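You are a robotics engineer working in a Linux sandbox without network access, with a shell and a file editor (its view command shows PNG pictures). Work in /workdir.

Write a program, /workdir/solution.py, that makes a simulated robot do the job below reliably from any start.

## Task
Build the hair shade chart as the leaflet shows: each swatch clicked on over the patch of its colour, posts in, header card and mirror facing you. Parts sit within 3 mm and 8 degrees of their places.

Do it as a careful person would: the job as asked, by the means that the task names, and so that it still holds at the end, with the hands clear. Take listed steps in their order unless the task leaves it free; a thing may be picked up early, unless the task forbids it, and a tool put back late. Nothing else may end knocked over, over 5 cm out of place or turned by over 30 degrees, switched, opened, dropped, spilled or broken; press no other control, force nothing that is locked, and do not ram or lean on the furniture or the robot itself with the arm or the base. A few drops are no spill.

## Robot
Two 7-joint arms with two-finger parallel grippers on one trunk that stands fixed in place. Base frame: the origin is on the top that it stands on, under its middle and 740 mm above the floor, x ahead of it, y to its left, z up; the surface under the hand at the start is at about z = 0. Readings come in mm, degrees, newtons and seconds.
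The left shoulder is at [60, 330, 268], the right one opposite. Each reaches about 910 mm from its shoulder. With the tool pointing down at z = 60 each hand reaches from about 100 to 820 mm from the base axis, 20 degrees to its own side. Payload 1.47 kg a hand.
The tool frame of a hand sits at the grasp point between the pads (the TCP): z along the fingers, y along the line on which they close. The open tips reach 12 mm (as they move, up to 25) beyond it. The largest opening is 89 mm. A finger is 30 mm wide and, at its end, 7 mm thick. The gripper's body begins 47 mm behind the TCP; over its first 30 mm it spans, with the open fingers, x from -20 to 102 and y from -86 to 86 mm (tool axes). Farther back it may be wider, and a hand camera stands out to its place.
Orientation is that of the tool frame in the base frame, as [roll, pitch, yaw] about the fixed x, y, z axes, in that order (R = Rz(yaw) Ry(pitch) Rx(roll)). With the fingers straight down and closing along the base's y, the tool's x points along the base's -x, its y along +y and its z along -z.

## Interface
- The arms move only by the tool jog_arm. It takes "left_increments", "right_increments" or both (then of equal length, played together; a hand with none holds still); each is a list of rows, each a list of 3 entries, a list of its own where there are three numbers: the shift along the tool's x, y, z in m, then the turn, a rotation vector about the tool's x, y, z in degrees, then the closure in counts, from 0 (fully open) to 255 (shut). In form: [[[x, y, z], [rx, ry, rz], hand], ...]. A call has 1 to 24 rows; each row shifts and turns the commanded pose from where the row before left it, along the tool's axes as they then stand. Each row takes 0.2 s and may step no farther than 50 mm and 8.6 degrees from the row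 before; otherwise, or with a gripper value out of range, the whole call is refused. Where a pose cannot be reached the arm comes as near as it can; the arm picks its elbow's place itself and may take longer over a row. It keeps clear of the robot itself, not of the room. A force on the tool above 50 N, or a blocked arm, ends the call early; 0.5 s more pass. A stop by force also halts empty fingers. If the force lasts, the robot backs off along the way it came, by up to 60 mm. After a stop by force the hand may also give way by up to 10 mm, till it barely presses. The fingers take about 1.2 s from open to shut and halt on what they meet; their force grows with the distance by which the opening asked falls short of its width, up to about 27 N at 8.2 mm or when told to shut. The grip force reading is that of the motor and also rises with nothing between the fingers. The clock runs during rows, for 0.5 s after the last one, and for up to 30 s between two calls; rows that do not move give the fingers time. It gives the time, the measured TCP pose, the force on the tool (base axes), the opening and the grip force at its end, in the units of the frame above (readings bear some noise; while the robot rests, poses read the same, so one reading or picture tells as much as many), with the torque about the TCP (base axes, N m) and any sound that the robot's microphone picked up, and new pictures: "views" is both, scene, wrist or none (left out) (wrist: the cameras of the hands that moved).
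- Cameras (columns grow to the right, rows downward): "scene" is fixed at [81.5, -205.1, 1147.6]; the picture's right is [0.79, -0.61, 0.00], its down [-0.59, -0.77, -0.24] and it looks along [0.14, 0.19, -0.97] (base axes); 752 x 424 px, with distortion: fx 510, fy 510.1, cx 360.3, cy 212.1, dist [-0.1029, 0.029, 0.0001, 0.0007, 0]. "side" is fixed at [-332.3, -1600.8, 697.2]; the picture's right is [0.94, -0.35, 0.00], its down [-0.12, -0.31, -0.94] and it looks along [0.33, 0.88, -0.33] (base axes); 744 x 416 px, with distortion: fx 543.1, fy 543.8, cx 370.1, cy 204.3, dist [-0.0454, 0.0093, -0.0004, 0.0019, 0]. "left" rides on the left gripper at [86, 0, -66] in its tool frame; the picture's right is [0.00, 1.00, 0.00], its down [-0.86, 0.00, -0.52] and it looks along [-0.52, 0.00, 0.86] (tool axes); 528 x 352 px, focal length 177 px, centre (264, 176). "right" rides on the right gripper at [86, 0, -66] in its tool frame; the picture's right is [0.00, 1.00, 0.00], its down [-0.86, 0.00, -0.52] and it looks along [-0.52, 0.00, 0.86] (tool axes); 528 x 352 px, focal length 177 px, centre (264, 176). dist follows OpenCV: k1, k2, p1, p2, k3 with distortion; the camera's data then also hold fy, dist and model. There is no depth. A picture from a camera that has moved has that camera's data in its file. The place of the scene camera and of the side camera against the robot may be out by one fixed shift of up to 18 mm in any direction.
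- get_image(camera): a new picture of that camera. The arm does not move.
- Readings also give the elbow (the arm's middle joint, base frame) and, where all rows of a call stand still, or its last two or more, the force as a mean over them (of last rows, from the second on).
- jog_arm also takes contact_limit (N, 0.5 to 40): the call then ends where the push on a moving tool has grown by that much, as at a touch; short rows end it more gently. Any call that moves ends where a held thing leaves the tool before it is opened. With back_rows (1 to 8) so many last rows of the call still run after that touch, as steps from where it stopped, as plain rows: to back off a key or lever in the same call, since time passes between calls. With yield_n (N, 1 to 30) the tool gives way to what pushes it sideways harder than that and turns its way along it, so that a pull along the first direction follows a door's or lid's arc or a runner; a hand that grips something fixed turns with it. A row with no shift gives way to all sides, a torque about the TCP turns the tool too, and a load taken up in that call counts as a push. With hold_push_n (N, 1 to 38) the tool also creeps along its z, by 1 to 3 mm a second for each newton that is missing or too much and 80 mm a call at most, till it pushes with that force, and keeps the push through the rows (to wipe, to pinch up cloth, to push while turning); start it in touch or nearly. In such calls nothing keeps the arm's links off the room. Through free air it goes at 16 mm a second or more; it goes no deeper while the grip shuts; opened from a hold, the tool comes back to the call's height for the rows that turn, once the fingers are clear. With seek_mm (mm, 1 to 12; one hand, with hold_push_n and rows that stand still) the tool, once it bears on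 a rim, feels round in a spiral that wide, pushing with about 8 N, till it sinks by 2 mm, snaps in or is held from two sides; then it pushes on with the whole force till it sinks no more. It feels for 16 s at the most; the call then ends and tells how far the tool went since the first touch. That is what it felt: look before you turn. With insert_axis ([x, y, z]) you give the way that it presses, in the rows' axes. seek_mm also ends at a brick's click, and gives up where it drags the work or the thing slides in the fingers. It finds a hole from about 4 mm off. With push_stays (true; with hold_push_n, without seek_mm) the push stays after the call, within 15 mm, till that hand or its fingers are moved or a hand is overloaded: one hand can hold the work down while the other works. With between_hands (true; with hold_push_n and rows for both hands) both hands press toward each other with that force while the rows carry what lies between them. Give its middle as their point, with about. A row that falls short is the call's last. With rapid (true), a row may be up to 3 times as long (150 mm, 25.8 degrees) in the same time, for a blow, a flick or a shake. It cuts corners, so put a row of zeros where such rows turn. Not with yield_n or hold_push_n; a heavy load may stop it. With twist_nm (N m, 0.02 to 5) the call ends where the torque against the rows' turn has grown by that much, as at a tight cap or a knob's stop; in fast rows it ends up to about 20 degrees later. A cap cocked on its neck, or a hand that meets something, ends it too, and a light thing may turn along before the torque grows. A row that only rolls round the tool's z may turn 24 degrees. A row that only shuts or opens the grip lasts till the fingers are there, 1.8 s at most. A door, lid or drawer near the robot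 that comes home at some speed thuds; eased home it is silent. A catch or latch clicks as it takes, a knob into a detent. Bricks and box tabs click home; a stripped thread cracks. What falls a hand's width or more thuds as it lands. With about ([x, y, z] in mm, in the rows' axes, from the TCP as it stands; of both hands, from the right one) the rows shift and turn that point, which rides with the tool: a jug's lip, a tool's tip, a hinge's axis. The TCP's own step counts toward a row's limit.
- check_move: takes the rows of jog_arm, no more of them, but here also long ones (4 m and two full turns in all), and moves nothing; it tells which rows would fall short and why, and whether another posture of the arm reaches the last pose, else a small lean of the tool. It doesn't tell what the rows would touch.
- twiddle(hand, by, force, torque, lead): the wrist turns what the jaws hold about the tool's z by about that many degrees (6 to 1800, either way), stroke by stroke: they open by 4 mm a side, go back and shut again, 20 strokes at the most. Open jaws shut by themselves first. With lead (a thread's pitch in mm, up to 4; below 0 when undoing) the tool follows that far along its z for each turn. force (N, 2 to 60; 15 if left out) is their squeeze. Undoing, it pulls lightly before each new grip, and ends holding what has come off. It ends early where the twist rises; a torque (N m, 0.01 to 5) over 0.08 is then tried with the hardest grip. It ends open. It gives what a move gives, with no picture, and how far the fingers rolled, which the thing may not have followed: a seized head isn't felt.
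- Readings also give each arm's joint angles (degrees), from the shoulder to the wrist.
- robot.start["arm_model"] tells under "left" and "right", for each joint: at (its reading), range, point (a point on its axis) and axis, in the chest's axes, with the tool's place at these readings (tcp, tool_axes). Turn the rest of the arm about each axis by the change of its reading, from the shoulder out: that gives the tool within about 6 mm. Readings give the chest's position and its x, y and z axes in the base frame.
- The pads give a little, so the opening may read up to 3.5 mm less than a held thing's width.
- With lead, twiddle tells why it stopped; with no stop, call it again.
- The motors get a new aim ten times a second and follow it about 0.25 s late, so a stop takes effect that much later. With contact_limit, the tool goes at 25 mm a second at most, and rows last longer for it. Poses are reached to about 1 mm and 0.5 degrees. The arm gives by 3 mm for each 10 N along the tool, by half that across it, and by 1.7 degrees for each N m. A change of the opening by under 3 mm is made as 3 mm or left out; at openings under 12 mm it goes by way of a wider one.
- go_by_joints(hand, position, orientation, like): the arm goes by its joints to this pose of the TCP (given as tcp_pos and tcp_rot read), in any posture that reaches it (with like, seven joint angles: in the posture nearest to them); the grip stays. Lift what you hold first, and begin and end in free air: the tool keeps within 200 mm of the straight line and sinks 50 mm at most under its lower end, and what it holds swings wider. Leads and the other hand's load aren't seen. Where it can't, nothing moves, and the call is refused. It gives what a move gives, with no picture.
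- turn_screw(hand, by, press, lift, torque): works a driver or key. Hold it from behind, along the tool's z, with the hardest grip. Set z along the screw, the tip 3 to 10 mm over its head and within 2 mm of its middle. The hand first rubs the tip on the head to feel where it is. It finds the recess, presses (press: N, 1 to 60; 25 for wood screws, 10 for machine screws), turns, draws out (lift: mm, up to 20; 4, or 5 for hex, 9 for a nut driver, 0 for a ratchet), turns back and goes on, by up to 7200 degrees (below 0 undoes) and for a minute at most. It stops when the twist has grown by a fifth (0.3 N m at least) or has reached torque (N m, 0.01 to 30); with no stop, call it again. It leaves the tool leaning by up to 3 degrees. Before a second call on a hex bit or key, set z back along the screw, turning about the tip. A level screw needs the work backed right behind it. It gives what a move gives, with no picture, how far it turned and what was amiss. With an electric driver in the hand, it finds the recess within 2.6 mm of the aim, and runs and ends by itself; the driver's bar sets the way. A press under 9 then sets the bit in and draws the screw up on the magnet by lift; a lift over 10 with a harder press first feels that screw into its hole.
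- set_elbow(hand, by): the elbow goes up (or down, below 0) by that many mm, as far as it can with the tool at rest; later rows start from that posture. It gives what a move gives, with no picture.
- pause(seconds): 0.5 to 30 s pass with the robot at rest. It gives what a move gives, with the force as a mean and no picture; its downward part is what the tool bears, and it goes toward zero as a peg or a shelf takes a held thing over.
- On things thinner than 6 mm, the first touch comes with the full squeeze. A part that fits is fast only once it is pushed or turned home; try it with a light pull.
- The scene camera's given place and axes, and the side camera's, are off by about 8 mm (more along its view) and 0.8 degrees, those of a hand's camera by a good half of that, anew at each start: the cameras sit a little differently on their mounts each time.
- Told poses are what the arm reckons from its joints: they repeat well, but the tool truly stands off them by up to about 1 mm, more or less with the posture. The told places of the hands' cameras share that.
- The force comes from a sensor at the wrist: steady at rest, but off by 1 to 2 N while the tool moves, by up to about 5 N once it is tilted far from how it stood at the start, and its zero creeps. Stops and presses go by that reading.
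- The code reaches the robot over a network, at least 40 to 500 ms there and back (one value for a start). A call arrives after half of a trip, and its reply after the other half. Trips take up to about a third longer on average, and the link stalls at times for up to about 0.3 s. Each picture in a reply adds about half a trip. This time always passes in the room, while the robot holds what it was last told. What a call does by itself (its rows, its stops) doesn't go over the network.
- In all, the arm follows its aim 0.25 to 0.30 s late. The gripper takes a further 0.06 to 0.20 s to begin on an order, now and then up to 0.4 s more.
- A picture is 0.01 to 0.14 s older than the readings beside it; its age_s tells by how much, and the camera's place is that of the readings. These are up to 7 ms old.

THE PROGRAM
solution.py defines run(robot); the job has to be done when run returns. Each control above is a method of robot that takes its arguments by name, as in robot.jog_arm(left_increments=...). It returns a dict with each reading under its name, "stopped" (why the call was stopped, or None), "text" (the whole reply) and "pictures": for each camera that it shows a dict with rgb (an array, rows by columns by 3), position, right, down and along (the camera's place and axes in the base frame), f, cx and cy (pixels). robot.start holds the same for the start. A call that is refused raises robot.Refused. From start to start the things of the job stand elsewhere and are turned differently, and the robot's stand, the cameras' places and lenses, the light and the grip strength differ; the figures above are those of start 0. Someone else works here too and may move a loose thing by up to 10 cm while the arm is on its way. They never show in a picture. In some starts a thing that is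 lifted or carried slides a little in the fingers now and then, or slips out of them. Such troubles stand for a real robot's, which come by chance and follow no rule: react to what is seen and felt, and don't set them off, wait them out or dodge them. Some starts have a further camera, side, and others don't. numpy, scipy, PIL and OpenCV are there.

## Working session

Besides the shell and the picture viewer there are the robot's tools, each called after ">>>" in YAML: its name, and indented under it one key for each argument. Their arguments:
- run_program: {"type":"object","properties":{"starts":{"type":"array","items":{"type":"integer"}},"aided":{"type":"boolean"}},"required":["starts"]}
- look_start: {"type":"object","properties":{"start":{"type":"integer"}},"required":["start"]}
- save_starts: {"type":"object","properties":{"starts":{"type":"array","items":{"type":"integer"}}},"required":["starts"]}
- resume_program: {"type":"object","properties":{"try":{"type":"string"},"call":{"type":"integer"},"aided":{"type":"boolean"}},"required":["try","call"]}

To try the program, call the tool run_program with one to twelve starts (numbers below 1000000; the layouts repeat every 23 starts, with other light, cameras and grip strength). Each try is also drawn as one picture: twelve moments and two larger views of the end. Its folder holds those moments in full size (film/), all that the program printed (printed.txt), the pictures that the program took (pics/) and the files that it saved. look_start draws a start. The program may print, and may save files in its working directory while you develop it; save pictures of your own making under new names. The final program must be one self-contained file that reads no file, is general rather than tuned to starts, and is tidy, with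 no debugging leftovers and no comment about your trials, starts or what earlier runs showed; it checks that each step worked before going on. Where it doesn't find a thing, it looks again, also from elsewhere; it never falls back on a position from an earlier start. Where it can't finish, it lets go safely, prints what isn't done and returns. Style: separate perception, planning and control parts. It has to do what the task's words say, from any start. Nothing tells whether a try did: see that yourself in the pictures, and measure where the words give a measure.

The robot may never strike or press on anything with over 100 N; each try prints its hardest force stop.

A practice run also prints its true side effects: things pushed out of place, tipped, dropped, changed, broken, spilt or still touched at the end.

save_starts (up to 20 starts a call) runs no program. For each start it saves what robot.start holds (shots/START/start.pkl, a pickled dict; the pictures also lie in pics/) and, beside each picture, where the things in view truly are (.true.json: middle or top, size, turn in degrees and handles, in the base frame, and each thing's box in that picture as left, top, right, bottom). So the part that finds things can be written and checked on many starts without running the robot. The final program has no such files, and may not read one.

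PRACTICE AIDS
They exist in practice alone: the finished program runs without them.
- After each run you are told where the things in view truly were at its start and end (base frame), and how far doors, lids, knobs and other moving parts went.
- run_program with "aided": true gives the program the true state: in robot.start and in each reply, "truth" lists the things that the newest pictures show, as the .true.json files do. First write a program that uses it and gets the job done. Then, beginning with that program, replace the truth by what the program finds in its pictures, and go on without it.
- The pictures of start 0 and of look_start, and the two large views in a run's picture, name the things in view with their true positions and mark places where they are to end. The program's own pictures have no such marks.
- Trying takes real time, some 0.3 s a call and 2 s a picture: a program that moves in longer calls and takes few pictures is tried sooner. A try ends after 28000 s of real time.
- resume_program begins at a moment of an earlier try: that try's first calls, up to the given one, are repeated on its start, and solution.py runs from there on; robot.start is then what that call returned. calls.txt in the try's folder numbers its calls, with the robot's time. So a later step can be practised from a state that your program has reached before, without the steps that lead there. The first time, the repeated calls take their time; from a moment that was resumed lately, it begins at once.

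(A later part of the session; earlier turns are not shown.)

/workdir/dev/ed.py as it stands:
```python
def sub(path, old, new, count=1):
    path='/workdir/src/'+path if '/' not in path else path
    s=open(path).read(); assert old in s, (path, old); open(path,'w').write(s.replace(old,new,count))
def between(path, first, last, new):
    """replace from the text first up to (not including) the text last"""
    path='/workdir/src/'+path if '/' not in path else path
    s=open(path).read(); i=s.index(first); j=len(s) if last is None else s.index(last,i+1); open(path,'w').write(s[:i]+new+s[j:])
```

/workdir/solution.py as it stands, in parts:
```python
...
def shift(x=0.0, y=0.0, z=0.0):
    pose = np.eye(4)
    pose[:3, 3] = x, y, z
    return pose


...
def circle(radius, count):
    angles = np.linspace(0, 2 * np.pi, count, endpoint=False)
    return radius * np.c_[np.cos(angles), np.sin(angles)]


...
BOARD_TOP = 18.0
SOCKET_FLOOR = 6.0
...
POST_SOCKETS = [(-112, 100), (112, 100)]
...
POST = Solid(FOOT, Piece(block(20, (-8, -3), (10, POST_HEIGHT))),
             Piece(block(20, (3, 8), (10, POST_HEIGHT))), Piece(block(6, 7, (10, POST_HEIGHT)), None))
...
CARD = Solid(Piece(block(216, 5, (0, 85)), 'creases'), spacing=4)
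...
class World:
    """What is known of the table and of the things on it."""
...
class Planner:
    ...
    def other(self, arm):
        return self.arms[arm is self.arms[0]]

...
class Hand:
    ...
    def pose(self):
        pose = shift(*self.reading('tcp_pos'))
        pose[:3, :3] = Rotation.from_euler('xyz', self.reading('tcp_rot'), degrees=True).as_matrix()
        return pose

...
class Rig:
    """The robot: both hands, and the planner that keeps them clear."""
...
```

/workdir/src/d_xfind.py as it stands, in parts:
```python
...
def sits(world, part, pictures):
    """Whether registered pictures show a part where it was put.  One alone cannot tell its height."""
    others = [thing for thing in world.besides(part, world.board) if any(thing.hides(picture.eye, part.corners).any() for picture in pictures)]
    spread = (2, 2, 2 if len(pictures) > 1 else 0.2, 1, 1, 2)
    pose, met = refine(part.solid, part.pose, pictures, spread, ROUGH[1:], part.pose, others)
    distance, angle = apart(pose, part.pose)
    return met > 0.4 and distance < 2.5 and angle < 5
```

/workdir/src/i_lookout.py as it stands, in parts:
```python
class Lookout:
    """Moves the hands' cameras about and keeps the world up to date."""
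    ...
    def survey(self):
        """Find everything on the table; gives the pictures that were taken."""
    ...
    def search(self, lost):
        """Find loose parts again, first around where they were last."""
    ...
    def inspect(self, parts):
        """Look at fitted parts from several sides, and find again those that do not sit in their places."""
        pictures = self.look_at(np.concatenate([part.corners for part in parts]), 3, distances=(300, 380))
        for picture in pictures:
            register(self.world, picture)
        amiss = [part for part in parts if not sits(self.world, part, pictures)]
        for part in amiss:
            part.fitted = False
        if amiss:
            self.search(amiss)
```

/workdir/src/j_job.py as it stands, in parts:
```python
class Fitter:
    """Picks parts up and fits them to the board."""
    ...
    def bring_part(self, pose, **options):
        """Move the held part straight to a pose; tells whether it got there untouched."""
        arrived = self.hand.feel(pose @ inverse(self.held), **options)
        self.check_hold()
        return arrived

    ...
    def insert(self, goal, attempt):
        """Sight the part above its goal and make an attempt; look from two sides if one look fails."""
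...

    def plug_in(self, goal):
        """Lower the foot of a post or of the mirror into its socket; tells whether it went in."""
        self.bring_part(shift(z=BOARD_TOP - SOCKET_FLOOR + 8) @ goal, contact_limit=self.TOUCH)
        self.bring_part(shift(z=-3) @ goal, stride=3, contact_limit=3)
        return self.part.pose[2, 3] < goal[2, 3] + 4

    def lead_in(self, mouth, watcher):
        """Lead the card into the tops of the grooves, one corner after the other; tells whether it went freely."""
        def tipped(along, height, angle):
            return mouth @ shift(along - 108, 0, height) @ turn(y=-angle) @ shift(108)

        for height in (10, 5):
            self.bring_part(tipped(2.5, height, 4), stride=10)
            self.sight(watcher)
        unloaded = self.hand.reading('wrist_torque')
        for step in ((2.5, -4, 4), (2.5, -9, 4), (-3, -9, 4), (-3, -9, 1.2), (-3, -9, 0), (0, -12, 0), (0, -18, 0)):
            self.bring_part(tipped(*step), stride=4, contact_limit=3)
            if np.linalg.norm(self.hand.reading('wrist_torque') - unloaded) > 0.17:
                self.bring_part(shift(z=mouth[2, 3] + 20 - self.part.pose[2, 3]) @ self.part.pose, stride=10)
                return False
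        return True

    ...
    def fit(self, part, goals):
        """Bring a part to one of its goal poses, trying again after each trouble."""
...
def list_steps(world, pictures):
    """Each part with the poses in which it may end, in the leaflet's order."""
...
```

```bash
cd /workdir && cat dev/tail_log.py dev/brief.sh dev/build.sh dev/ed.py dev/show.py dev/tlib.py
```

```text
# ---------------------------------------------------------------- development log (not part of the final program)
import pickle, re, time, traceback
np.set_printoptions(suppress=True, precision=1, linewidth=220)
_LOG = open('log.txt', 'w'); _PICS = []; _N = [0]
def _note(*a): print(*a, file=_LOG, flush=True)
def _p(T): return f'{T[:3, 3]} h{heading(T):.1f} t{np.degrees(np.arccos(min(1, abs(T[2, 2])))):.1f}'
def _wrap(owner, name, after=None, before=None):
    f = getattr(owner, name) if not isinstance(owner, dict) else owner[name]
    def g(*a, **k):
        if before: before(*a, **k)
        r = f(*a, **k)
        if after: after(r, *a, **k)
        return r
    if isinstance(owner, dict): owner[name] = g
    else: setattr(owner, name, g)
def _call(r, rig, name, **k):
    _N[0] += 1
    s = k.get('hand') or ('left' if 'left_increments' in k else 'right')
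    extra = {a: v for a, v in r.items() if not re.match('truth|left joints|right joints|left_|right_|chest|clock|pictures|text|stopped', a)}
    opt = {a: v for a, v in k.items() if a in ('contact_limit', 'hold_push_n', 'seek_mm')}
    _note(f"  #{_N[0]} {r['clock']:.0f}s {name[:2]} {s[0]}", np.array(r[s + '_tcp_pos']), 'F', np.array(r[s + '_force']), 'T', np.array(r[s + '_wrist_torque']).round(2).tolist(), 'w', r[s + '_gripper_width'], opt or '',
          (np.array(r[s + '_joint angles']) - k['like']).round() if 'like' in k and np.abs(np.array(r[s + '_joint angles']) - k['like']).max() > 8 else '', re.sub(r'stopped in (row \d+) \(\w+ hand\)', r'\1', r['stopped'] or '')[:70], str(extra).replace('tool went since the first touch', '')[:150] if extra else '')
_wrap(Rig, 'call', _call)
_rc = Rig.call
def _rc2(rig, name, **k):
    try: return _rc(rig, name, **k)
    except rig.robot.Refused as e:
        arm = [a for a in rig.hands if a.side == k.get('hand')]
        _note('REFUSED', e, np.array(k.get('position')), *[(a.posture, np.array(k['like']), rig.planner.clearance(a, np.linspace(a.posture, k['like'], 7), a.opening)) for a in arm]); raise
Rig.call = _rc2
def _pic(r, hand):
    _N[0] += 1; _note(f'  #{_N[0]} picture {len(_PICS) - 1} {hand.side}', r.eye)
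_wrap(Hand, 'picture', _pic)
_wrap(Picture, '__init__', None, lambda self, *a: _PICS.append(a))
_wrap(Trouble, '__init__', None, lambda self, *a: _note('TROUBLE', *a))
_G = globals()
_wrap(_G, 'calibrate', lambda r, *a: _note('calib', untwist(r[0]).round(2).tolist(), _p(r[1]), round(r[2], 2)))
_wrap(_G, 'register', lambda r, w, *a: _note('   board offset', untwist(inverse(w.board.pose) @ r @ w.board.pose)))
_wrap(_G, 'fit_in_hand', lambda r, solid, pose, tool, pics: (_DEPTH.__setitem__(0, 0), _note('   in hand', len(pics), untwist(inverse(tool @ shift(z=15)) @ r[0] @ inverse(pose) @ tool @ shift(z=15)), round(r[1], 2), _true(solid, r[0]))), lambda *a: _DEPTH.__setitem__(0, 1))
_TRUTH = []
def _true(solid, pose):
    c = carry(pose, {SWATCH: (0, -24.5, 9), POST: (0, 0, 52), MIRROR: (0, 5.5, 47), CARD: (0, 0, 42.5)}[solid])
    key = {SWATCH: 'swatch', POST: 'post', MIRROR: 'mirror', CARD: 'card'}[solid]
    near = sorted([t for t in _TRUTH if key in t['name']], key=lambda t: np.linalg.norm(c - t['centre']))[:1]
    return ''.join(f"TRUE-EST {np.array(t['centre']) - c} {(t['yaw'] - heading(pose) + 90) % 180 - 90:.1f}" for t in near)
_wrap(_G, 'find_parts', lambda r, *a: _note('parts', [(t.name, _p(t.pose)) for t in r]))
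_wrap(_G, 'find_clutter', lambda r, *a: _note('clutter', [(t.solid.low[:2], t.solid.high[:2]) for t in r]))
_DEPTH = [0]
def _ref(r, solid, pose, pictures, *a, **k):
    if len(pictures) <= 3 and solid is not BOARD and not _DEPTH[0]: _note('     fit', untwist(inverse(pose) @ r[0]), round(r[1], 2))
_wrap(_G, 'refine', _ref)
_wrap(_G, 'find_parts', lambda *a: _DEPTH.__setitem__(0, 0), lambda *a: _DEPTH.__setitem__(0, 1))
def _plan(r, e, goals):
    _note('PLAN', e.part.name, _p(e.part.pose), *(['NONE'] if r is None else [r.arm.side, 'grip', (GRIPS[e.part.solid] + DRAGS).index(r.grip), '' if r.grip.width else 'DRAG', f'cost {r.cost:.1f} = g{r.grip.cost:.1f} p{r.pick.cost:.1f} q{r.place.cost:.1f} ->', _p(r.goal)]))
_wrap(Errand, 'plan', _plan)
_wrap(Lookout, 'search', None, lambda self, lost: _note('SEARCH', [t.name for t in lost]))
_wrap(_G, 'sits', lambda r, w, part, pics: _note('SITS' if len(pics) == 1 else 'INSPECT', part.name, r))
_run = run
def run(robot):
    gi = robot.get_image
    def get_image(**k):
        r = gi(**k); t = r.get('truth') or []
        _TRUTH[:] = t['things'] if isinstance(t, dict) else t
        return r
    robot.get_image = get_image
    t = time.process_time()
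    try:
        _run(robot)
    except Exception:
        _note(traceback.format_exc()); print(traceback.format_exc()[-300:])
    finally:
        _note('cpu', time.process_time() - t)
        pickle.dump(_PICS, open('pictures.pkl', 'wb'))
#!/bin/bash
# short view of logs: dev/brief.sh runs/015_*
for d in "$@"; do echo "== $d: refused $(grep -c REFUSED $d/log.txt) fitted $(grep -c 'SITS.*True' $d/log.txt) $(grep cpu $d/log.txt | cut -c1-8)"; grep -n "TROUBLE\|SEARCH\|REFUSED\|NONE\|SITS.*False\|INSPECT.*False\|DRAG\|Error\|in hand 2\|left the\|slip" $d/log.txt | grep -v "run_path\|raise \|REFUSED\|slipped out" | cut -c1-${W:-170}; done
#!/bin/bash
# usage: dev/build.sh [tail.py]   -> dev/lib.py (library), solution.py (library [+ tail])
cd /workdir; cat src/[a-z]_*.py > dev/lib.py
if [ -n "$1" ]; then cat dev/lib.py "$1" > solution.py; else cp dev/lib.py solution.py; fi
def sub(path, old, new, count=1):
    path='/workdir/src/'+path if '/' not in path else path
    s=open(path).read(); assert old in s, (path, old); open(path,'w').write(s.replace(old,new,count))
def between(path, first, last, new):
    """replace from the text first up to (not including) the text last"""
    path='/workdir/src/'+path if '/' not in path else path
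    s=open(path).read(); i=s.index(first); j=len(s) if last is None else s.index(last,i+1); open(path,'w').write(s[:i]+new+s[j:])
from tlib import *
def crop(p,things,centre,half=70,S=4):
    im=draw(p,things,S); u,v=(p.project(np.array([centre]))[0]+.5)*S
    return cv2.getRectSubPix(im,(2*half*S,int(1.6*half*S)),(float(u),float(v)))
def load(run,*ns):
    A=pickle.load(open(f'/workdir/runs/{run}/pictures.pkl','rb')); return [Picture(*A[n]) for n in ns]
import sys,pickle,json,glob,time,re; sys.path.insert(0,'/workdir/dev')
from lib import *
from sheet import sheet
np.set_printoptions(suppress=True,precision=2,linewidth=200)
def truth(s):
    th={}
    for f in glob.glob(f'/workdir/shots/{s%23}/pics/*.true.json'):
        for t in json.load(open(f))['things']: th[t['name']+str(t['centre'])]=t
    if s%23==12: th['x']=dict(name='silver hair swatch',centre=[32,434,9],yaw=-20)
    out=[]
    for t in th.values():
        n=t['name']; T=flat(*t['centre'][:2],t['yaw'])
        if 'swatch' in n: out.append((n.split()[0],T@shift(y=24.5)))
        elif 'post' in n: out.append(('post',T))
        elif 'mirror' in n: out.append(('mirror',T@shift(y=-5.5)))
        elif 'card' in n: out.append(('card',T@shift(z=4)))
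        elif 'leaflet' in n: out.append(('leaflet',T@shift(y=-96)))
        else: out.append(('carton',T))
    return out
def pics(run): return [Picture(*a) for a in pickle.load(open(f'/workdir/runs/{run}/pictures.pkl','rb'))]
def err(T,U,sym=360):
    d=inverse(U)@T; return np.r_[d[:3,3],(heading(d)+sym/2)%sym-sym/2].round(1)
def draw(p,things,S=2,gamma=.7):
    im=cv2.resize(((p.rgb[:,:,::-1]/255.)**gamma*255).astype(np.uint8),None,fx=S,fy=S,interpolation=cv2.INTER_CUBIC)
    for solid,pose in things:
        P,_=solid.seen_edges(carry(inverse(pose),p.eye)); uv=p.project(carry(pose,P)); uv=uv[p.shows(uv)]
        for u,v in (uv+.5)*S: im[int(v),int(u)]=(0,255,255)
    return im
```

```bash
cd /workdir/dev && cat > /tmp/e1.py <<'EOF'
import sys; sys.path.insert(0,'/workdir/dev')
from ed import *
between('j_job.py', '    def plug_in(self, goal):', '    def lead_in(', '''    def plug_in(self, goal):
        """Lower the foot of a post or of the mirror into its socket; tells whether it went in."""
        for aside in ((0, 0), *circle(1.5, 4)):
            self.bring_part(goal @ shift(*aside, BOARD_TOP - SOCKET_FLOOR + 4), contact_limit=self.TOUCH)
            self.bring_part(goal @ shift(*aside, -2), stride=3, contact_limit=9)
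            if self.part.pose[2, 3] < goal[2, 3] + 4:
                return True
        return False

''')
sub('d_xfind.py', '''    return met > 0.4 and distance < 2.5 and angle < 5''', '''    return met > 0.4 and distance < 5 and angle < 8''')
between('j_job.py', 'def run(robot):', None, '''def build(fitter, steps):
    """Fit the parts that are not yet in their places, going on past those that fail."""
    for part, goals in steps:
        posts_in = sum(other.fitted for other, _ in steps if other.solid is POST) == len(POST_SOCKETS)
        if not part.fitted and (posts_in or part.solid is not CARD):
            try:
                fitter.fit(part, goals)
            except Trouble as trouble:
                print(f'Trouble: {trouble}.')


def run(robot):
    world = World()
    rig = Rig(robot, world)
    lookout = Lookout(rig, world)
    fitter = Fitter(rig, world, lookout)
    try:
        steps = list_steps(world, lookout.survey())
        for _ in range(2):
            build(fitter, steps)
            lookout.inspect([part for part, _ in steps if part.fitted])
            if all(part.fitted for part, _ in steps):
                break
    except Trouble as trouble:
        print(f'Not done: {trouble}.')
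        return
    left = [part.name for part, _ in steps if not part.fitted]
    print(f'Not fitted: {", ".join(left)}.' if left else 'The chart is built.')
''')
sub('i_lookout.py', '''        if amiss:
            self.search(amiss)''', '''        if any(part.solid is not CARD for part in amiss):
            self.search([part for part in amiss if part.solid is not CARD])''')
EOF
python /tmp/e1.py && cd .. && dev/build.sh dev/tail_log.py && python -c "import ast;ast.parse(open('solution.py').read())"
```

```text
(no output)
```

>>> run_program:
  starts: [5,6,7,9,10,13]

```text
start 5: the program ran to its end; ended at 783 s after 387 calls; force stops 0; side effects: none; picture: runs/019_start5/film.png
truly, at the start (base frame, mm): grooved post middle [222.0, 14.0, 52.0], turned -79.0 degrees; grooved post middle [341.0, -201.0, 52.0], turned -49.0 degrees; header card middle [689.0, 315.0, 47.0], turned -135.0 degrees; small mirror middle [168.0, -206.0, 47.0], turned 87.0 degrees; black hair swatch middle [-62.0, 119.0, 9.0], turned 108.0 degrees; brown hair swatch middle [438.0, 369.0, 9.0], turned -135.0 degrees; gold hair swatch middle [105.0, 207.0, 9.0], turned 21.0 degrees; silver hair swatch middle [588.0, 536.0, 9.0], turned -77.0 degrees; purple hair swatch middle [120.0, -7.0, 9.0], turned 124.0 degrees; red hair swatch middle [603.0, 338.0, 9.0], turned -74.0 degrees; orange hair swatch middle [234.0, 474.0, 9.0], turned 95.0 degrees; pink hair swatch middle [68.0, -137.0, 9.0], turned -134.0 degrees; leaflet middle [536.0, -33.0, 133.0], turned -132.0 degrees
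truly, at the end (base frame, mm): grooved post middle [524.0, 186.0, 58.0], turned 45.0 degrees; grooved post middle [365.0, 28.0, 58.0], turned -134.0 degrees; header card middle [444.0, 107.0, 84.0], turned -135.0 degrees; small mirror middle [277.0, 114.0, 53.0], turned -135.0 degrees; black hair swatch middle [453.0, 240.0, 27.0], turned -135.0 degrees; brown hair swatch middle [415.0, 202.0, 27.0], turned -135.0 degrees; gold hair swatch middle [377.0, 164.0, 27.0], turned -135.0 degrees; silver hair swatch middle [338.0, 125.0, 27.0], turned -135.0 degrees; purple hair swatch middle [388.0, 305.0, 27.0], turned -135.0 degrees; red hair swatch middle [350.0, 267.0, 27.0], turned -135.0 degrees; orange hair swatch middle [311.0, 229.0, 27.0], turned -135.0 degrees; pink hair swatch middle [273.0, 191.0, 27.0], turned -135.0 degrees; leaflet middle [536.0, -33.0, 133.0], turned -132.0 degrees
The chart is built.

start 6: the program ran to its end; ended at 631 s after 333 calls; force stops 0; side effects: none; picture: runs/019_start6/film.png
truly, at the start (base frame, mm): grooved post middle [249.0, -194.0, 52.0], turned -80.0 degrees; grooved post middle [194.0, -347.0, 52.0], turned 166.0 degrees; header card middle [465.0, 310.0, 47.0], turned -90.0 degrees; small mirror middle [406.0, -481.0, 47.0], turned -171.0 degrees; black hair swatch middle [260.0, -441.0, 9.0], turned 39.0 degrees; brown hair swatch middle [573.0, 213.0, 9.0], turned 130.0 degrees; gold hair swatch middle [363.0, -384.0, 9.0], turned -23.0 degrees; silver hair swatch middle [165.0, 336.0, 9.0], turned 12.0 degrees; purple hair swatch middle [567.0, -401.0, 9.0], turned 26.0 degrees; red hair swatch middle [385.0, 444.0, 9.0], turned 165.0 degrees; orange hair swatch middle [132.0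, 167.0, 9.0], turned -98.0 degrees; pink hair swatch middle [380.0, -299.0, 9.0], turned 109.0 degrees; leaflet middle [665.0, -92.0, 133.0], turned -89.0 degrees
truly, at the end (base frame, mm): grooved post middle [437.0, 102.0, 58.0], turned 90.0 degrees; grooved post middle [437.0, -123.0, 58.0], turned 90.0 degrees; header card middle [437.0, -11.0, 84.0], turned -90.0 degrees; small mirror middle [316.0, -123.0, 53.0], turned -90.0 degrees; black hair swatch middle [351.0, 90.0, 27.0], turned -90.0 degrees; brown hair swatch middle [350.0, 36.0, 27.0], turned -90.0 degrees; gold hair swatch middle [350.0, -18.0, 27.0], turned -90.0 degrees; silver hair swatch middle [350.0, -72.0, 27.0], turned -90.0 degrees; purple hair swatch middle [258.0, 90.0, 27.0], turned -90.0 degrees; red hair swatch middle [258.0, 36.0, 27.0], turned -90.0 degrees; orange hair swatch middle [259.0, -18.0, 27.0], turned -91.0 degrees; pink hair swatch middle [258.0, -72.0, 27.0], turned -90.0 degrees; leaflet middle [665.0, -92.0, 133.0], turned -89.0 degrees
The chart is built.

start 7: the program ran to its end; ended at 549 s after 308 calls; force stops 0; side effects: none; picture: runs/019_start7/film.png
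truly, at the start (base frame, mm): grooved post middle [263.0, -445.0, 52.0], turned 97.0 degrees; grooved post middle [428.0, -325.0, 52.0], turned 96.0 degrees; header card middle [415.0, 310.0, 47.0], turned -90.0 degrees; small mirror middle [259.0, -348.0, 47.0], turned -160.0 degrees; black hair swatch middle [338.0, -501.0, 9.0], turned -116.0 degrees; brown hair swatch middle [510.0, 238.0, 9.0], turned -104.0 degrees; gold hair swatch middle [518.0, -507.0, 9.0], turned -122.0 degrees; silver hair swatch middle [225.0, 195.0, 9.0], turned -169.0 degrees; purple hair swatch middle [228.0, -235.0, 9.0], turned -92.0 degrees; red hair swatch middle [14.0, 132.0, 9.0], turned 107.0 degrees; orange hair swatch middle [96.0, -80.0, 9.0], turned -51.0 degrees; pink hair swatch middle [603.0, -337.0, 9.0], turned 100.0 degrees; leaflet middle [545.0, -46.0, 133.0], turned -103.0 degrees; sealed tint gloves carton middle [630.0, -550.0, 45.0], turned -82.0 degrees
truly, at the end (base frame, mm): grooved post middle [387.0, -122.0, 58.0], turned -90.0 degrees; grooved post middle [387.0, 103.0, 58.0], turned -90.0 degrees; header card middle [387.0, -10.0, 84.0], turned -90.0 degrees; small mirror middle [266.0, -124.0, 53.0], turned -90.0 degrees; black hair swatch middle [300.0, 90.0, 27.0], turned -90.0 degrees; brown hair swatch middle [300.0, 36.0, 27.0], turned -90.0 degrees; gold hair swatch middle [301.0, -18.0, 27.0], turned -91.0 degrees; silver hair swatch middle [301.0, -72.0, 27.0], turned -90.0 degrees; purple hair swatch middle [208.0, 90.0, 27.0], turned -90.0 degrees; red hair swatch middle [208.0, 36.0, 27.0], turned -90.0 degrees; orange hair swatch middle [209.0, -18.0, 27.0], turned -90.0 degrees; pink hair swatch middle [209.0, -72.0, 27.0], turned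 -90.0 degrees; leaflet middle [545.0, -46.0, 133.0], turned -103.0 degrees
The chart is built.

start 9: the program ran to its end; ended at 746 s after 366 calls; force stops 0; side effects: none; picture: runs/019_start9/film.png
truly, at the start (base frame, mm): grooved post middle [217.0, -306.0, 52.0], turned -143.0 degrees; grooved post middle [480.0, -218.0, 52.0], turned -173.0 degrees; header card middle [415.0, 460.0, 47.0], turned -90.0 degrees; small mirror middle [380.0, -314.0, 47.0], turned -38.0 degrees; black hair swatch middle [116.0, 109.0, 9.0], turned 169.0 degrees; brown hair swatch middle [294.0, 405.0, 9.0], turned -29.0 degrees; gold hair swatch middle [270.0, -77.0, 9.0], turned -66.0 degrees; silver hair swatch middle [182.0, 488.0, 9.0], turned -153.0 degrees; purple hair swatch middle [333.0, -151.0, 9.0], turned 97.0 degrees; red hair swatch middle [202.0, 319.0, 9.0], turned -142.0 degrees; orange hair swatch middle [331.0, 574.0, 9.0], turned 155.0 degrees; pink hair swatch middle [121.0, -154.0, 9.0], turned 6.0 degrees; leaflet middle [582.0, 37.0, 133.0], turned -97.0 degrees; sealed tint gloves carton middle [630.0, -400.0, 45.0], turned -82.0 degrees
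truly, at the end (base frame, mm): grooved post middle [387.0, 28.0, 58.0], turned 90.0 degrees; grooved post middle [387.0, 252.0, 58.0], turned 90.0 degrees; header card middle [387.0, 140.0, 84.0], turned -90.0 degrees; small mirror middle [266.0, 26.0, 53.0], turned -89.0 degrees; black hair swatch middle [300.0, 240.0, 27.0], turned -90.0 degrees; brown hair swatch middle [300.0, 186.0, 27.0], turned -91.0 degrees; gold hair swatch middle [300.0, 132.0, 27.0], turned -90.0 degrees; silver hair swatch middle [300.0, 78.0, 27.0], turned -89.0 degrees; purple hair swatch middle [208.0, 240.0, 27.0], turned -90.0 degrees; red hair swatch middle [208.0, 186.0, 27.0], turned -90.0 degrees; orange hair swatch middle [208.0, 132.0, 27.0], turned -90.0 degrees; pink hair swatch middle [208.0, 78.0, 27.0], turned -90.0 degrees; leaflet middle [582.0, 37.0, 133.0], turned -97.0 degrees
The chart is built.

start 10: the program ran to its end; ended at 903 s after 447 calls; force stops 0; side effects: none; picture: runs/019_start10/film.png
truly, at the start (base frame, mm): grooved post middle [452.0, -371.0, 52.0], turned -144.0 degrees; grooved post middle [258.0, -303.0, 52.0], turned 36.0 degrees; header card middle [465.0, 360.0, 47.0], turned -90.0 degrees; small mirror middle [434.0, -268.0, 47.0], turned -144.0 degrees; black hair swatch middle [150.0, -142.0, 9.0], turned -13.0 degrees; brown hair swatch middle [373.0, 298.0, 9.0], turned 63.0 degrees; gold hair swatch middle [69.0, -224.0, 9.0], turned -27.0 degrees; silver hair swatch middle [275.0, 216.0, 9.0], turned -110.0 degrees; purple hair swatch middle [264.0, -400.0, 9.0], turned -10.0 degrees; red hair swatch middle [376.0, 422.0, 9.0], turned -12.0 degrees; orange hair swatch middle [431.0, 445.0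, 9.0], turned 7.0 degrees; pink hair swatch middle [502.0, -82.0, 9.0], turned -174.0 degrees; leaflet middle [657.0, 54.0, 133.0], turned -89.0 degrees; sealed tint gloves carton middle [680.0, -500.0, 45.0], turned -82.0 degrees
truly, at the end (base frame, mm): grooved post middle [438.0, -72.0, 58.0], turned 90.0 degrees; grooved post middle [437.0, 153.0, 58.0], turned -90.0 degrees; header card middle [437.0, 39.0, 84.0], turned -90.0 degrees; small mirror middle [316.0, -73.0, 53.0], turned -90.0 degrees; black hair swatch middle [351.0, 140.0, 27.0], turned -90.0 degrees; brown hair swatch middle [350.0, 86.0, 27.0], turned -90.0 degrees; gold hair swatch middle [351.0, 32.0, 27.0], turned -90.0 degrees; silver hair swatch middle [351.0, -22.0, 27.0], turned -89.0 degrees; purple hair swatch middle [258.0, 140.0, 27.0], turned -90.0 degrees; red hair swatch middle [258.0, 86.0, 27.0], turned -90.0 degrees; orange hair swatch middle [258.0, 32.0, 27.0], turned -90.0 degrees; pink hair swatch middle [259.0, -22.0, 27.0], turned -90.0 degrees; leaflet middle [657.0, 54.0, 133.0], turned -89.0 degrees
The chart is built.

start 13: the program ran to its end; ended at 1095 s after 667 calls; force stops 0; side effects: none; picture: runs/019_start13/film.png
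truly, at the start (base frame, mm): grooved post middle [381.0, -255.0, 52.0], turned 40.0 degrees; grooved post middle [164.0, -337.0, 52.0], turned -141.0 degrees; header card middle [465.0, 410.0, 47.0], turned -90.0 degrees; small mirror middle [531.0, -269.0, 47.0], turned 170.0 degrees; black hair swatch middle [255.0, -235.0, 9.0], turned -159.0 degrees; brown hair swatch middle [318.0, 324.0, 9.0], turned -26.0 degrees; gold hair swatch middle [143.0, 36.0, 9.0], turned -149.0 degrees; purple hair swatch middle [337.0, -127.0, 9.0], turned 79.0 degrees; red hair swatch middle [273.0, 539.0, 9.0], turned -101.0 degrees; orange hair swatch middle [98.0, 167.0, 9.0], turned -74.0 degrees; pink hair swatch middle [389.0, -345.0, 9.0], turned -13.0 degrees; leaflet middle [652.0, 8.0, 133.0], turned -87.0 degrees
truly, at the end (base frame, mm): grooved post middle [437.0, 202.0, 58.0], turned -90.0 degrees; grooved post middle [164.0, -337.0, 52.0], turned -141.0 degrees; header card middle [465.0, 410.0, 47.0], turned -90.0 degrees; small mirror middle [315.0, -23.0, 53.0], turned -90.0 degrees; black hair swatch middle [350.0, 190.0, 27.0], turned -90.0 degrees; brown hair swatch middle [350.0, 136.0, 27.0], turned -90.0 degrees; gold hair swatch middle [350.0, 82.0, 27.0], turned -90.0 degrees; silver hair swatch middle [350.0, 28.0, 27.0], turned -89.0 degrees; purple hair swatch middle [258.0, 190.0, 27.0], turned -89.0 degrees; red hair swatch middle [258.0, 136.0, 28.0], turned -89.0 degrees; orange hair swatch middle [258.0, 82.0, 27.0], turned -90.0 degrees; pink hair swatch middle [258.0, 28.0, 27.0], turned -90.0 degrees; leaflet middle [652.0, 8.0, 133.0], turned -87.0 degrees
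Trouble: the swatch for patch 6 is lost.
Trouble: the post could not be fitted.
Trouble: the swatch for patch 6 is lost.
Trouble: the post could not be fitted.
Not fitted: swatch for patch 6, post, header card.
```

```bash
cd /workdir && W=150 dev/brief.sh runs/019_*
```

```text
== runs/019_start10: refused 0 fitted 11 cpu 125.
75:   in hand 2 [ 1.7  0.3  0.7 -0.1 -0.9  0.4] 0.83 
112:TROUBLE there is no clear way for the left arm
113:SEARCH ['swatch for patch 3']
120:TROUBLE there is no clear way for the left arm
123:TROUBLE there is no clear way for the left arm
126:TROUBLE there is no clear way for the left arm
129:TROUBLE there is no clear way for the left arm
132:TROUBLE there is no clear way for the left arm
139:TROUBLE there is no clear way for the left arm
140:SEARCH ['swatch for patch 3']
146:TROUBLE there is no clear way for the left arm
149:TROUBLE there is no clear way for the left arm
152:TROUBLE there is no clear way for the left arm
155:TROUBLE there is no clear way for the left arm
164:TROUBLE there is no clear way for the left arm
165:SEARCH ['swatch for patch 3']
171:TROUBLE there is no clear way for the left arm
174:TROUBLE there is no clear way for the left arm
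177:TROUBLE there is no clear way for the left arm
180:TROUBLE there is no clear way for the left arm
189:TROUBLE there is no clear way for the left arm
190:SEARCH ['swatch for patch 3']
196:TROUBLE there is no clear way for the left arm
199:TROUBLE there is no clear way for the left arm
202:TROUBLE there is no clear way for the left arm
205:TROUBLE there is no clear way for the left arm
214:TROUBLE there is no clear way for the left arm
215:SEARCH ['swatch for patch 3']
221:TROUBLE there is no clear way for the left arm
224:TROUBLE there is no clear way for the left arm
227:TROUBLE there is no clear way for the left arm
230:TROUBLE there is no clear way for the left arm
239:TROUBLE there is no clear way for the left arm
240:SEARCH ['swatch for patch 3']
246:TROUBLE there is no clear way for the left arm
249:TROUBLE there is no clear way for the left arm
252:TROUBLE there is no clear way for the left arm
255:TROUBLE there is no clear way for the left arm
264:TROUBLE there is no clear way for the left arm
265:SEARCH ['swatch for patch 3']
271:TROUBLE there is no clear way for the left arm
274:TROUBLE there is no clear way for the left arm
277:TROUBLE there is no clear way for the left arm
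280:TROUBLE there is no clear way for the left arm
289:TROUBLE there is no clear way for the left arm
290:SEARCH ['swatch for patch 3']
296:TROUBLE there is no clear way for the left arm
299:TROUBLE there is no clear way for the left arm
302:TROUBLE there is no clear way for the left arm
305:TROUBLE there is no clear way for the left arm
330:PLAN swatch for patch 4 [297.7 207.3   0. ] h-110.0 t0.0 right grip 26 DRAG cost 1.5 = g0.0 p0.0 q0.0 -> [267.  281.2   0. ] h-110.0 t0.0
340:SEARCH ['swatch for patch 4']
360:TROUBLE the fingers did not close on the swatch for patch 4
365:SEARCH ['swatch for patch 4']
444:PLAN swatch for patch 7 [427.9 469.2   0. ] h7.1 t0.0 left grip 33 DRAG cost 6.8 = g0.0 p4.0 q1.8 -> [347.9 469.2   0. ] h7.1 t0.0
454:SEARCH ['swatch for patch 7']
575:   in hand 2 [ 0.4 -0.5 -0.7 -0.5 -0.   0. ] 0.85 
581:   in hand 2 [ 0.  -0.5 -0.2 -0.6 -0.   0.1] 0.82 
== runs/019_start13: refused 50 fitted 9 cpu 79.2
32:TROUBLE there is no clear way for the right arm
35:TROUBLE there is no clear way for the right arm
113:   in hand 2 [ 2.8  0.4 -0.4 -0.1  0.8 -0.4] 0.82 
145:   in hand 2 [ 1.5 -0.5  0.2  0.1 -0.5 -0.9] 0.73 
216:TROUBLE the fingers did not close on the swatch for patch 6
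221:SEARCH ['swatch for patch 6']
243:  #181 374s jo l [287.2 135.9  79.3] F [-0.4  0.2 -0.4] T [-0.03, -0.04, 0.02] w 0.0 {'contact_limit': 5.0}  row 2: the held thing left the tool; 
249:SEARCH ['swatch for patch 6']
303:TROUBLE the swatch for patch 6 is lost
326:   in hand 2 [ 0.  -0.6 -0.1  0.2  0.8 -0.1] 0.74 
357:   in hand 2 [-0.7 -0.5  2.8  0.   2.4 -0.3] 0.8 
426:TROUBLE the left hand was stopped
430:SEARCH ['post']
463:TROUBLE the left hand was stopped
468:SEARCH ['post']
508:TROUBLE the left hand was stopped
513:SEARCH ['post']
533:TROUBLE the left hand was stopped
538:SEARCH ['post']
577:TROUBLE the left hand was stopped
581:SEARCH ['post']
626:TROUBLE the left hand was stopped
631:SEARCH ['post']
642:TROUBLE the post could not be fitted
664:   in hand 2 [-0.9 -0.4 -0.3 -0.5  0.9  1. ] 0.62 
680:   in hand 2 [ 2.6  0.5 -2.3 -0.5  5.2  1.2] 0.57 
696:   in hand 2 [-0.6 -0.8 -0.5  0.4 10.6 -0. ] 0.57 
707:TROUBLE the mirror did not go into its place
714:SEARCH ['mirror']
775:TROUBLE the swatch for patch 6 is lost
781:TROUBLE there is no clear way for the left arm
782:SEARCH ['post']
795:TROUBLE there is no clear way for the left arm
796:SEARCH ['post']
809:TROUBLE there is no clear way for the left arm
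810:SEARCH ['post']
822:TROUBLE there is no clear way for the left arm
823:SEARCH ['post']
835:TROUBLE there is no clear way for the left arm
836:SEARCH ['post']
848:TROUBLE there is no clear way for the left arm
849:SEARCH ['post']
861:TROUBLE there is no clear way for the left arm
862:SEARCH ['post']
874:TROUBLE there is no clear way for the left arm
875:SEARCH ['post']
894:TROUBLE there is no clear way for the left arm
895:SEARCH ['post']
904:TROUBLE the post could not be fitted
== runs/019_start5: refused 0 fitted 11 cpu 49.2
68:TROUBLE the fingers did not close on the swatch for patch 1
73:SEARCH ['swatch for patch 1']
159:   in hand 2 [-0.2  0.4  0.1 -0.  -0.9  0.5] 0.74 
275:TROUBLE there is no clear way for the left arm
276:SEARCH ['swatch for patch 8']
283:TROUBLE there is no clear way for the left arm
286:TROUBLE there is no clear way for the left arm
289:TROUBLE there is no clear way for the left arm
292:TROUBLE there is no clear way for the left arm
303:TROUBLE there is no clear way for the left arm
304:SEARCH ['swatch for patch 8']
308:TROUBLE there is no clear way for the left arm
319:TROUBLE there is no clear way for the left arm
413:   in hand 2 [ 0.1 -0.2  0.6  0.4  0.  -0.1] 0.93 
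419:   in hand 2 [ 0.7 -0.3  0.6  0.4 -0.1 -0.1] 0.88 
438:TROUBLE there is no clear way for the left arm
439:SEARCH ['mirror']
448:TROUBLE there is no clear way for the left arm
459:TROUBLE there is no clear way for the left arm
460:SEARCH ['mirror']
477:TROUBLE there is no clear way for the left arm
478:SEARCH ['mirror']
488:TROUBLE there is no clear way for the left arm
== runs/019_start6: refused 0 fitted 11 cpu 39.5
107:TROUBLE the fingers did not close on the swatch for patch 3
112:SEARCH ['swatch for patch 3']
144:PLAN swatch for patch 4 [159.6 359.9   0. ] h12.1 t0.0 right grip 61 DRAG cost 7.2 = g5.4 p0.0 q0.0 -> [233.5 390.5   0. ] h12.1 t0.0
153:TROUBLE the right hand was stopped
157:SEARCH ['swatch for patch 4']
170:PLAN swatch for patch 4 [159.5 360.2   0. ] h12.1 t0.0 right grip 117 DRAG cost 11.2 = g9.4 p0.0 q0.0 -> [233.4 390.8   0. ] h12.1 t0.0
179:TROUBLE the right hand was stopped
183:SEARCH ['swatch for patch 4']
194:PLAN swatch for patch 4 [158.7 362.7   0. ] h12.1 t0.0 right grip 77 DRAG cost 12.9 = g11.1 p0.0 q0.0 -> [232.6 393.3   0. ] h12.1 t0.0
205:SEARCH ['swatch for patch 4']
285:   in hand 2 [ 1.4 -0.2 -0.9  0.  -3.3 -0.2] 0.88 
407:   in hand 2 [ 1.4  0.2  0.3 -0.6  0.1  0.1] 0.83 
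413:   in hand 2 [ 1.   0.2  0.7 -0.6  0.1 -0. ] 0.84 
== runs/019_start7: refused 0 fitted 11 cpu 35.4
28:TROUBLE there is no clear way for the left arm
31:TROUBLE there is no clear way for the left arm
107:PLAN swatch for patch 3 [ 539.2 -520.5    0. ] h-121.9 t0.0 right grip 101 DRAG cost 6.9 = g5.6 p0.0 q0.0 -> [ 459.2 -520.5    0. ] h-121.9 t0.0
117:SEARCH ['swatch for patch 3']
248:TROUBLE there is no clear way for the right arm
249:SEARCH ['swatch for patch 8']
263:TROUBLE there is no clear way for the right arm
264:SEARCH ['swatch for patch 8']
370:   in hand 2 [-0.4 -0.4  0.2 -0.3  0.1 -0.2] 0.81 
376:   in hand 2 [-0.1  0.   0.2 -0.2 -0.2 -0.1] 0.86 
== runs/019_start9: refused 0 fitted 11 cpu 39.8
95:TROUBLE the fingers did not close on the swatch for patch 2
100:SEARCH ['swatch for patch 2']
109:PLAN swatch for patch 2 [360.2 476.    0. ] h-25.6 t0.0 left grip 34 DRAG cost 4.1 = g1.6 p0.0 q1.7 -> [309.4 454.9   0. ] h-25.6 t0.0
119:SEARCH ['swatch for patch 2']
193:   in hand 2 [-0.7  0.3  0.3 -0.1 -4.2 -0.1] 0.82 
224:PLAN swatch for patch 6 [215.9 299.4   0. ] h-142.0 t0.0 right grip 35 DRAG cost 3.2 = g1.6 p0.0 q0.0 -> [215.9 379.4   0. ] h-142.0 t0.0
229:TROUBLE there is no clear way for the right arm
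230:SEARCH ['swatch for patch 6']
234:TROUBLE there is no clear way for the right arm
243:PLAN swatch for patch 6 [216.  299.3   0. ] h-140.7 t0.0 right grip 36 DRAG cost 3.2 = g1.6 p0.0 q0.0 -> [216.  379.3   0. ] h-140.7 t0.0
254:SEARCH ['swatch for patch 6']
274:TROUBLE there is no clear way for the right arm
280:SEARCH ['swatch for patch 6']
359:   in hand 2 [-1.1 -0.7  0.2  0.2 -0.6 -0.5] 0.91 
432:   in hand 2 [-0.1 -0.4  0.6 -0.4  0.4 -0.1] 0.87 
438:   in hand 2 [-0.1 -0.6  0.8 -0.3  0.3 -0.1] 0.87 
477:   in hand 2 [ 0.6 -0.8 -0.3  1.2 -1.4 -1.4] 0.9 
```

```bash
cd /workdir && sed -n 100,135p runs/019_start10/log.txt | cut -c1-170; echo ...; sed -n 305,322p runs/019_start10/log.txt | cut -c1-170; head -c 600 runs/019_start10/calls.txt; ls runs/019_start10
```

```text
  #78 163s jo r [373.5  85.9  46.6] F [ 0.7  1.8 -0.9] T [-0.2, 0.05, -0.01] w 26.1 {'hold_push_n': 24, 'seek_mm': 4}  row 8: it sank and bears again, or is held from two
  #79 165s jo r [373.5  85.9  46.6] F [ 0.1  0.6 -0.3] T [-0.1, 0.02, -0.01] w 34.5    {'head pan, tilt': [6.7, 64.9]}
  #80 166s jo r [373.2  84.8 147.5] F [ 0.1  0.6 -0.4] T [-0.09, 0.02, 0.0] w 34.5    {'head pan, tilt': [6.7, 64.9]}
  #81 picture 27 right [462.5  86.3 208.8]
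   board offset [-0.5 -0.4 -0.   0.1 -0.   0. ]
     fit [ 0.  -0.4 -0.   0.2 -0.1 -0. ] 0.89
SITS swatch for patch 2 True
PLAN swatch for patch 3 [  79.1 -202.7    0. ] h-25.9 t0.0 left grip 5  cost 4.1 = g1.6 p1.2 q0.0 -> [374.9  32.1  18. ] h-90.0 t0.0
  #82 170s go r [ 279.1 -203.2  630.4] F [-0.8 -0.3  1. ] T [-0.03, -0.02, 0.01] w 34.5    {'head pan, tilt': [6.7, 64.9]}
  #83 172s jo l [-26.2  91.7 630.2] F [-0.1  0.1 -0.2] T [-0.02, -0.02, -0.02] w 41.2    {'head pan, tilt': [6.7, 64.9]}
  #84 172s go r [ 279.  -203.2  630.4] F [-0.7 -0.2  0.8] T [-0.04, -0.02, 0.01] w 34.5    {'head pan, tilt': [6.7, 64.9]}
  #85 174s go r [ 279.  -203.2  630.4] F [-0.5  0.   0.9] T [-0.06, 0.0, 0.0] w 34.5    {'head pan, tilt': [6.7, 64.9]}
TROUBLE there is no clear way for the left arm
SEARCH ['swatch for patch 3']
  #86 175s jo r [ 280.3 -202.7  630.1] F [-0.4 -0.1  0.7] T [-0.04, 0.01, 0.02] w 88.7    {'head pan, tilt': [6.7, 64.9]}
  #87 178s go r [ 127.2 -174.6  209.2] F [ 1.3  0.7 -0.8] T [-0.1, 0.2, -0.03] w 88.7    {'head pan, tilt': [6.7, 64.9]}
  #88 picture 28 right [ 217.6 -119.8  233.4]
  #89 180s jo l [-26.3  91.7 630.1] F [ 0.1  0.1 -0.3] T [-0.02, 0.01, -0.04] w 88.4    {'head pan, tilt': [6.7, 64.9]}
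  #90 184s go r [ 259.5 -215.1  401.9] F [ 0.2 -0.1 -0.9] T [0.0, 0.03, -0.01] w 88.7    {'head pan, tilt': [6.7, 64.9]}
  #91 187s go r [ 259.2 -215.2  401.4] F [ 0.4  0.4 -0.6] T [-0.06, 0.05, -0.01] w 88.7    {'head pan, tilt': [6.7, 64.9]}
TROUBLE there is no clear way for the left arm
  #92 190s go r [ 447.5 -399.   395.5] F [0.3 0.7 0.1] T [-0.11, 0.05, 0.0] w 88.7    {'head pan, tilt': [6.7, 64.9]}
  #93 193s go r [ 447.3 -398.3  395.7] F [ 0.2  0.3 -0.4] T [-0.05, 0.03, 0.0] w 88.7    {'head pan, tilt': [6.7, 64.9]}
TROUBLE there is no clear way for the left arm
  #94 194s go r [ 447.4 -398.3  395.7] F [ 0.2  0.5 -0.4] T [-0.08, 0.02, 0.0] w 88.7    {'head pan, tilt': [6.7, 64.9]}
  #95 195s go r [ 447.4 -398.3  395.7] F [ 0.3  0.5 -0.3] T [-0.07, 0.05, 0.0] w 88.7    {'head pan, tilt': [6.7, 64.9]}
TROUBLE there is no clear way for the left arm
  #96 197s go r [ 447.4 -398.3  395.7] F [ 0.2  0.3 -0.6] T [-0.04, 0.02, 0.0] w 88.7    {'head pan, tilt': [6.7, 64.9]}
  #97 199s go r [ 447.4 -398.3  395.7] F [ 0.2  0.3 -0.4] T [-0.04, 0.03, 0.0] w 88.7    {'head pan, tilt': [6.7, 64.9]}
TROUBLE there is no clear way for the left arm
  #98 201s go r [ 279.  -203.4  631.3] F [-0.7 -0.3  0.9] T [-0.02, 0.0, 0.02] w 88.7    {'head pan, tilt': [6.7, 64.9]}
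  #99 202s go r [ 280.  -202.9  630. ] F [-0.5  0.   0.8] T [-0.06, -0.01, 0.0] w 88.7    {'head pan, tilt': [6.7, 64.9]}
TROUBLE there is no clear way for the left arm
parts [('swatch', '[  80.3 -203.     0. ] h-27.0 t0.0')]
PLAN swatch for patch 3 [  80.3 -203.     0. ] h-27.0 t0.0 left grip 9  cost 7.8 = g5.4 p1.0 q0.0 -> [374.9  32.1  18. ] h-90.0 t0.0
  #100 206s go r [ 280.  -202.9  630.1] F [-0.5 -0.6  0.7] T [0.02, -0.01, 0.04] w 88.7    {'head pan, tilt': [6.7, 64.9]}
...
TROUBLE there is no clear way for the left arm
  #217 463s go r [  31.6 -174.7  210.2] F [0.1 0.5 0.2] T [-0.07, 0.0, -0.02] w 88.7    {'head pan, tilt': [6.7, 64.9]}
  #218 picture 42 right [ -59.6 -124.9  234.2]
parts [('swatch', '[  80.1 -202.5    0. ] h-26.9 t0.0')]
PLAN swatch for patch 3 [  80.1 -202.5    0. ] h-26.9 t0.0 right grip 9  cost 16.3 = g5.4 p10.6 q0.0 -> [374.9  32.1  18. ] h-90.0 t0.0
  #219 466s jo r [  31.7 -174.6  210.3] F [ 0.   0.2 -0.2] T [-0.04, -0.02, 0.0] w 41.5    {'head pan, tilt': [6.7, 64.9]}
  #220 468s go r [  83.6 -195.9  144.1] F [ 1.1  0.8 -1.2] T [-0.15, 0.15, -0.06] w 41.5    {'head pan, tilt': [6.7, 64.9]}
  #221 picture 43 right [ 130.4 -100.1  157.2]
     fit [ 0.5 -0.3  0.   0.   0.   0.2] 0.86
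  #222 470s jo r [  83.6 -197.   144.2] F [ 1.   0.3 -1. ] T [-0.08, 0.13, -0.06] w 41.5    {'head pan, tilt': [6.7, 64.9]}
  #223 475s jo r [  83.7 -196.5   32.4] F [ 1.5  0.5 -0.8] T [-0.1, 0.19, -0.09] w 41.5 {'contact_limit': 5.0}   {'head pan, tilt': [6.7, 64.9]}
  #224 476s jo r [  83.7 -196.5   32.4] F [ 1.7  0.5 -1. ] T [-0.11, 0.22, -0.1] w 26.1    {'head pan, tilt': [6.7, 64.9]}
  #225 478s jo r [  83.6 -196.9   84.9] F [ 1.1  0.7 -1.4] T [-0.13, 0.16, -0.08] w 26.1    {'head pan, tilt': [6.7, 64.9]}
  #226 481s go r [380.9  32.9 102.5] F [ 1.1  1.  -1.2] T [-0.12, 0.22, 0.05] w 26.1    {'head pan, tilt': [6.7, 64.9]}
  #227 picture 44 right [488.8  35.4 114.9]
   board offset [-0.3 -0.6 -0.3  0.1 -0.1  0. ]
   in hand 1 [ 0.1  0.3  0.   0.   0.  -0.1] 0.8 
  #228 484s jo r [382.9  32.3  60.5] F [ 1.1  1.  -1.1] T [-0.12, 0.22, 0.05] w 26.1 {'contact_limit': 5.0}   {'head pan, tilt': [6.7, 64.9]}
1 1.1 s jog_arm
2 2.1 s jog_arm
3 3.9 s go_by_joints
4 8.0 s go_by_joints
5 12.8 s go_by_joints
6 13.1 s get_image
7 15.8 s go_by_joints
8 16.0 s get_image
9 17.7 s go_by_joints
10 17.9 s get_image
11 21.6 s go_by_joints
12 21.8 s get_image
13 24.4 s go_by_joints
14 24.6 s get_image
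15 27.3 s go_by_joints
16 27.5 s get_image
17 31.2 s go_by_joints
18 31.4 s get_image
19 34.3 s go_by_joints
20 34.5 s get_image
21 37.9 s go_by_joints
22 38.1 s get_image
23 42.5 s go_by_joints
24 42.6 s get_image
25 45.0 s go_by_joints
26 47.2 s go_by_joints
27 47.4 s get_image
28 58.8 s go_by_joints
29 59.0 s gecalls.txt
film
film.png
log.txt
pics
pictures.pkl
printed.txt
solution.py
```

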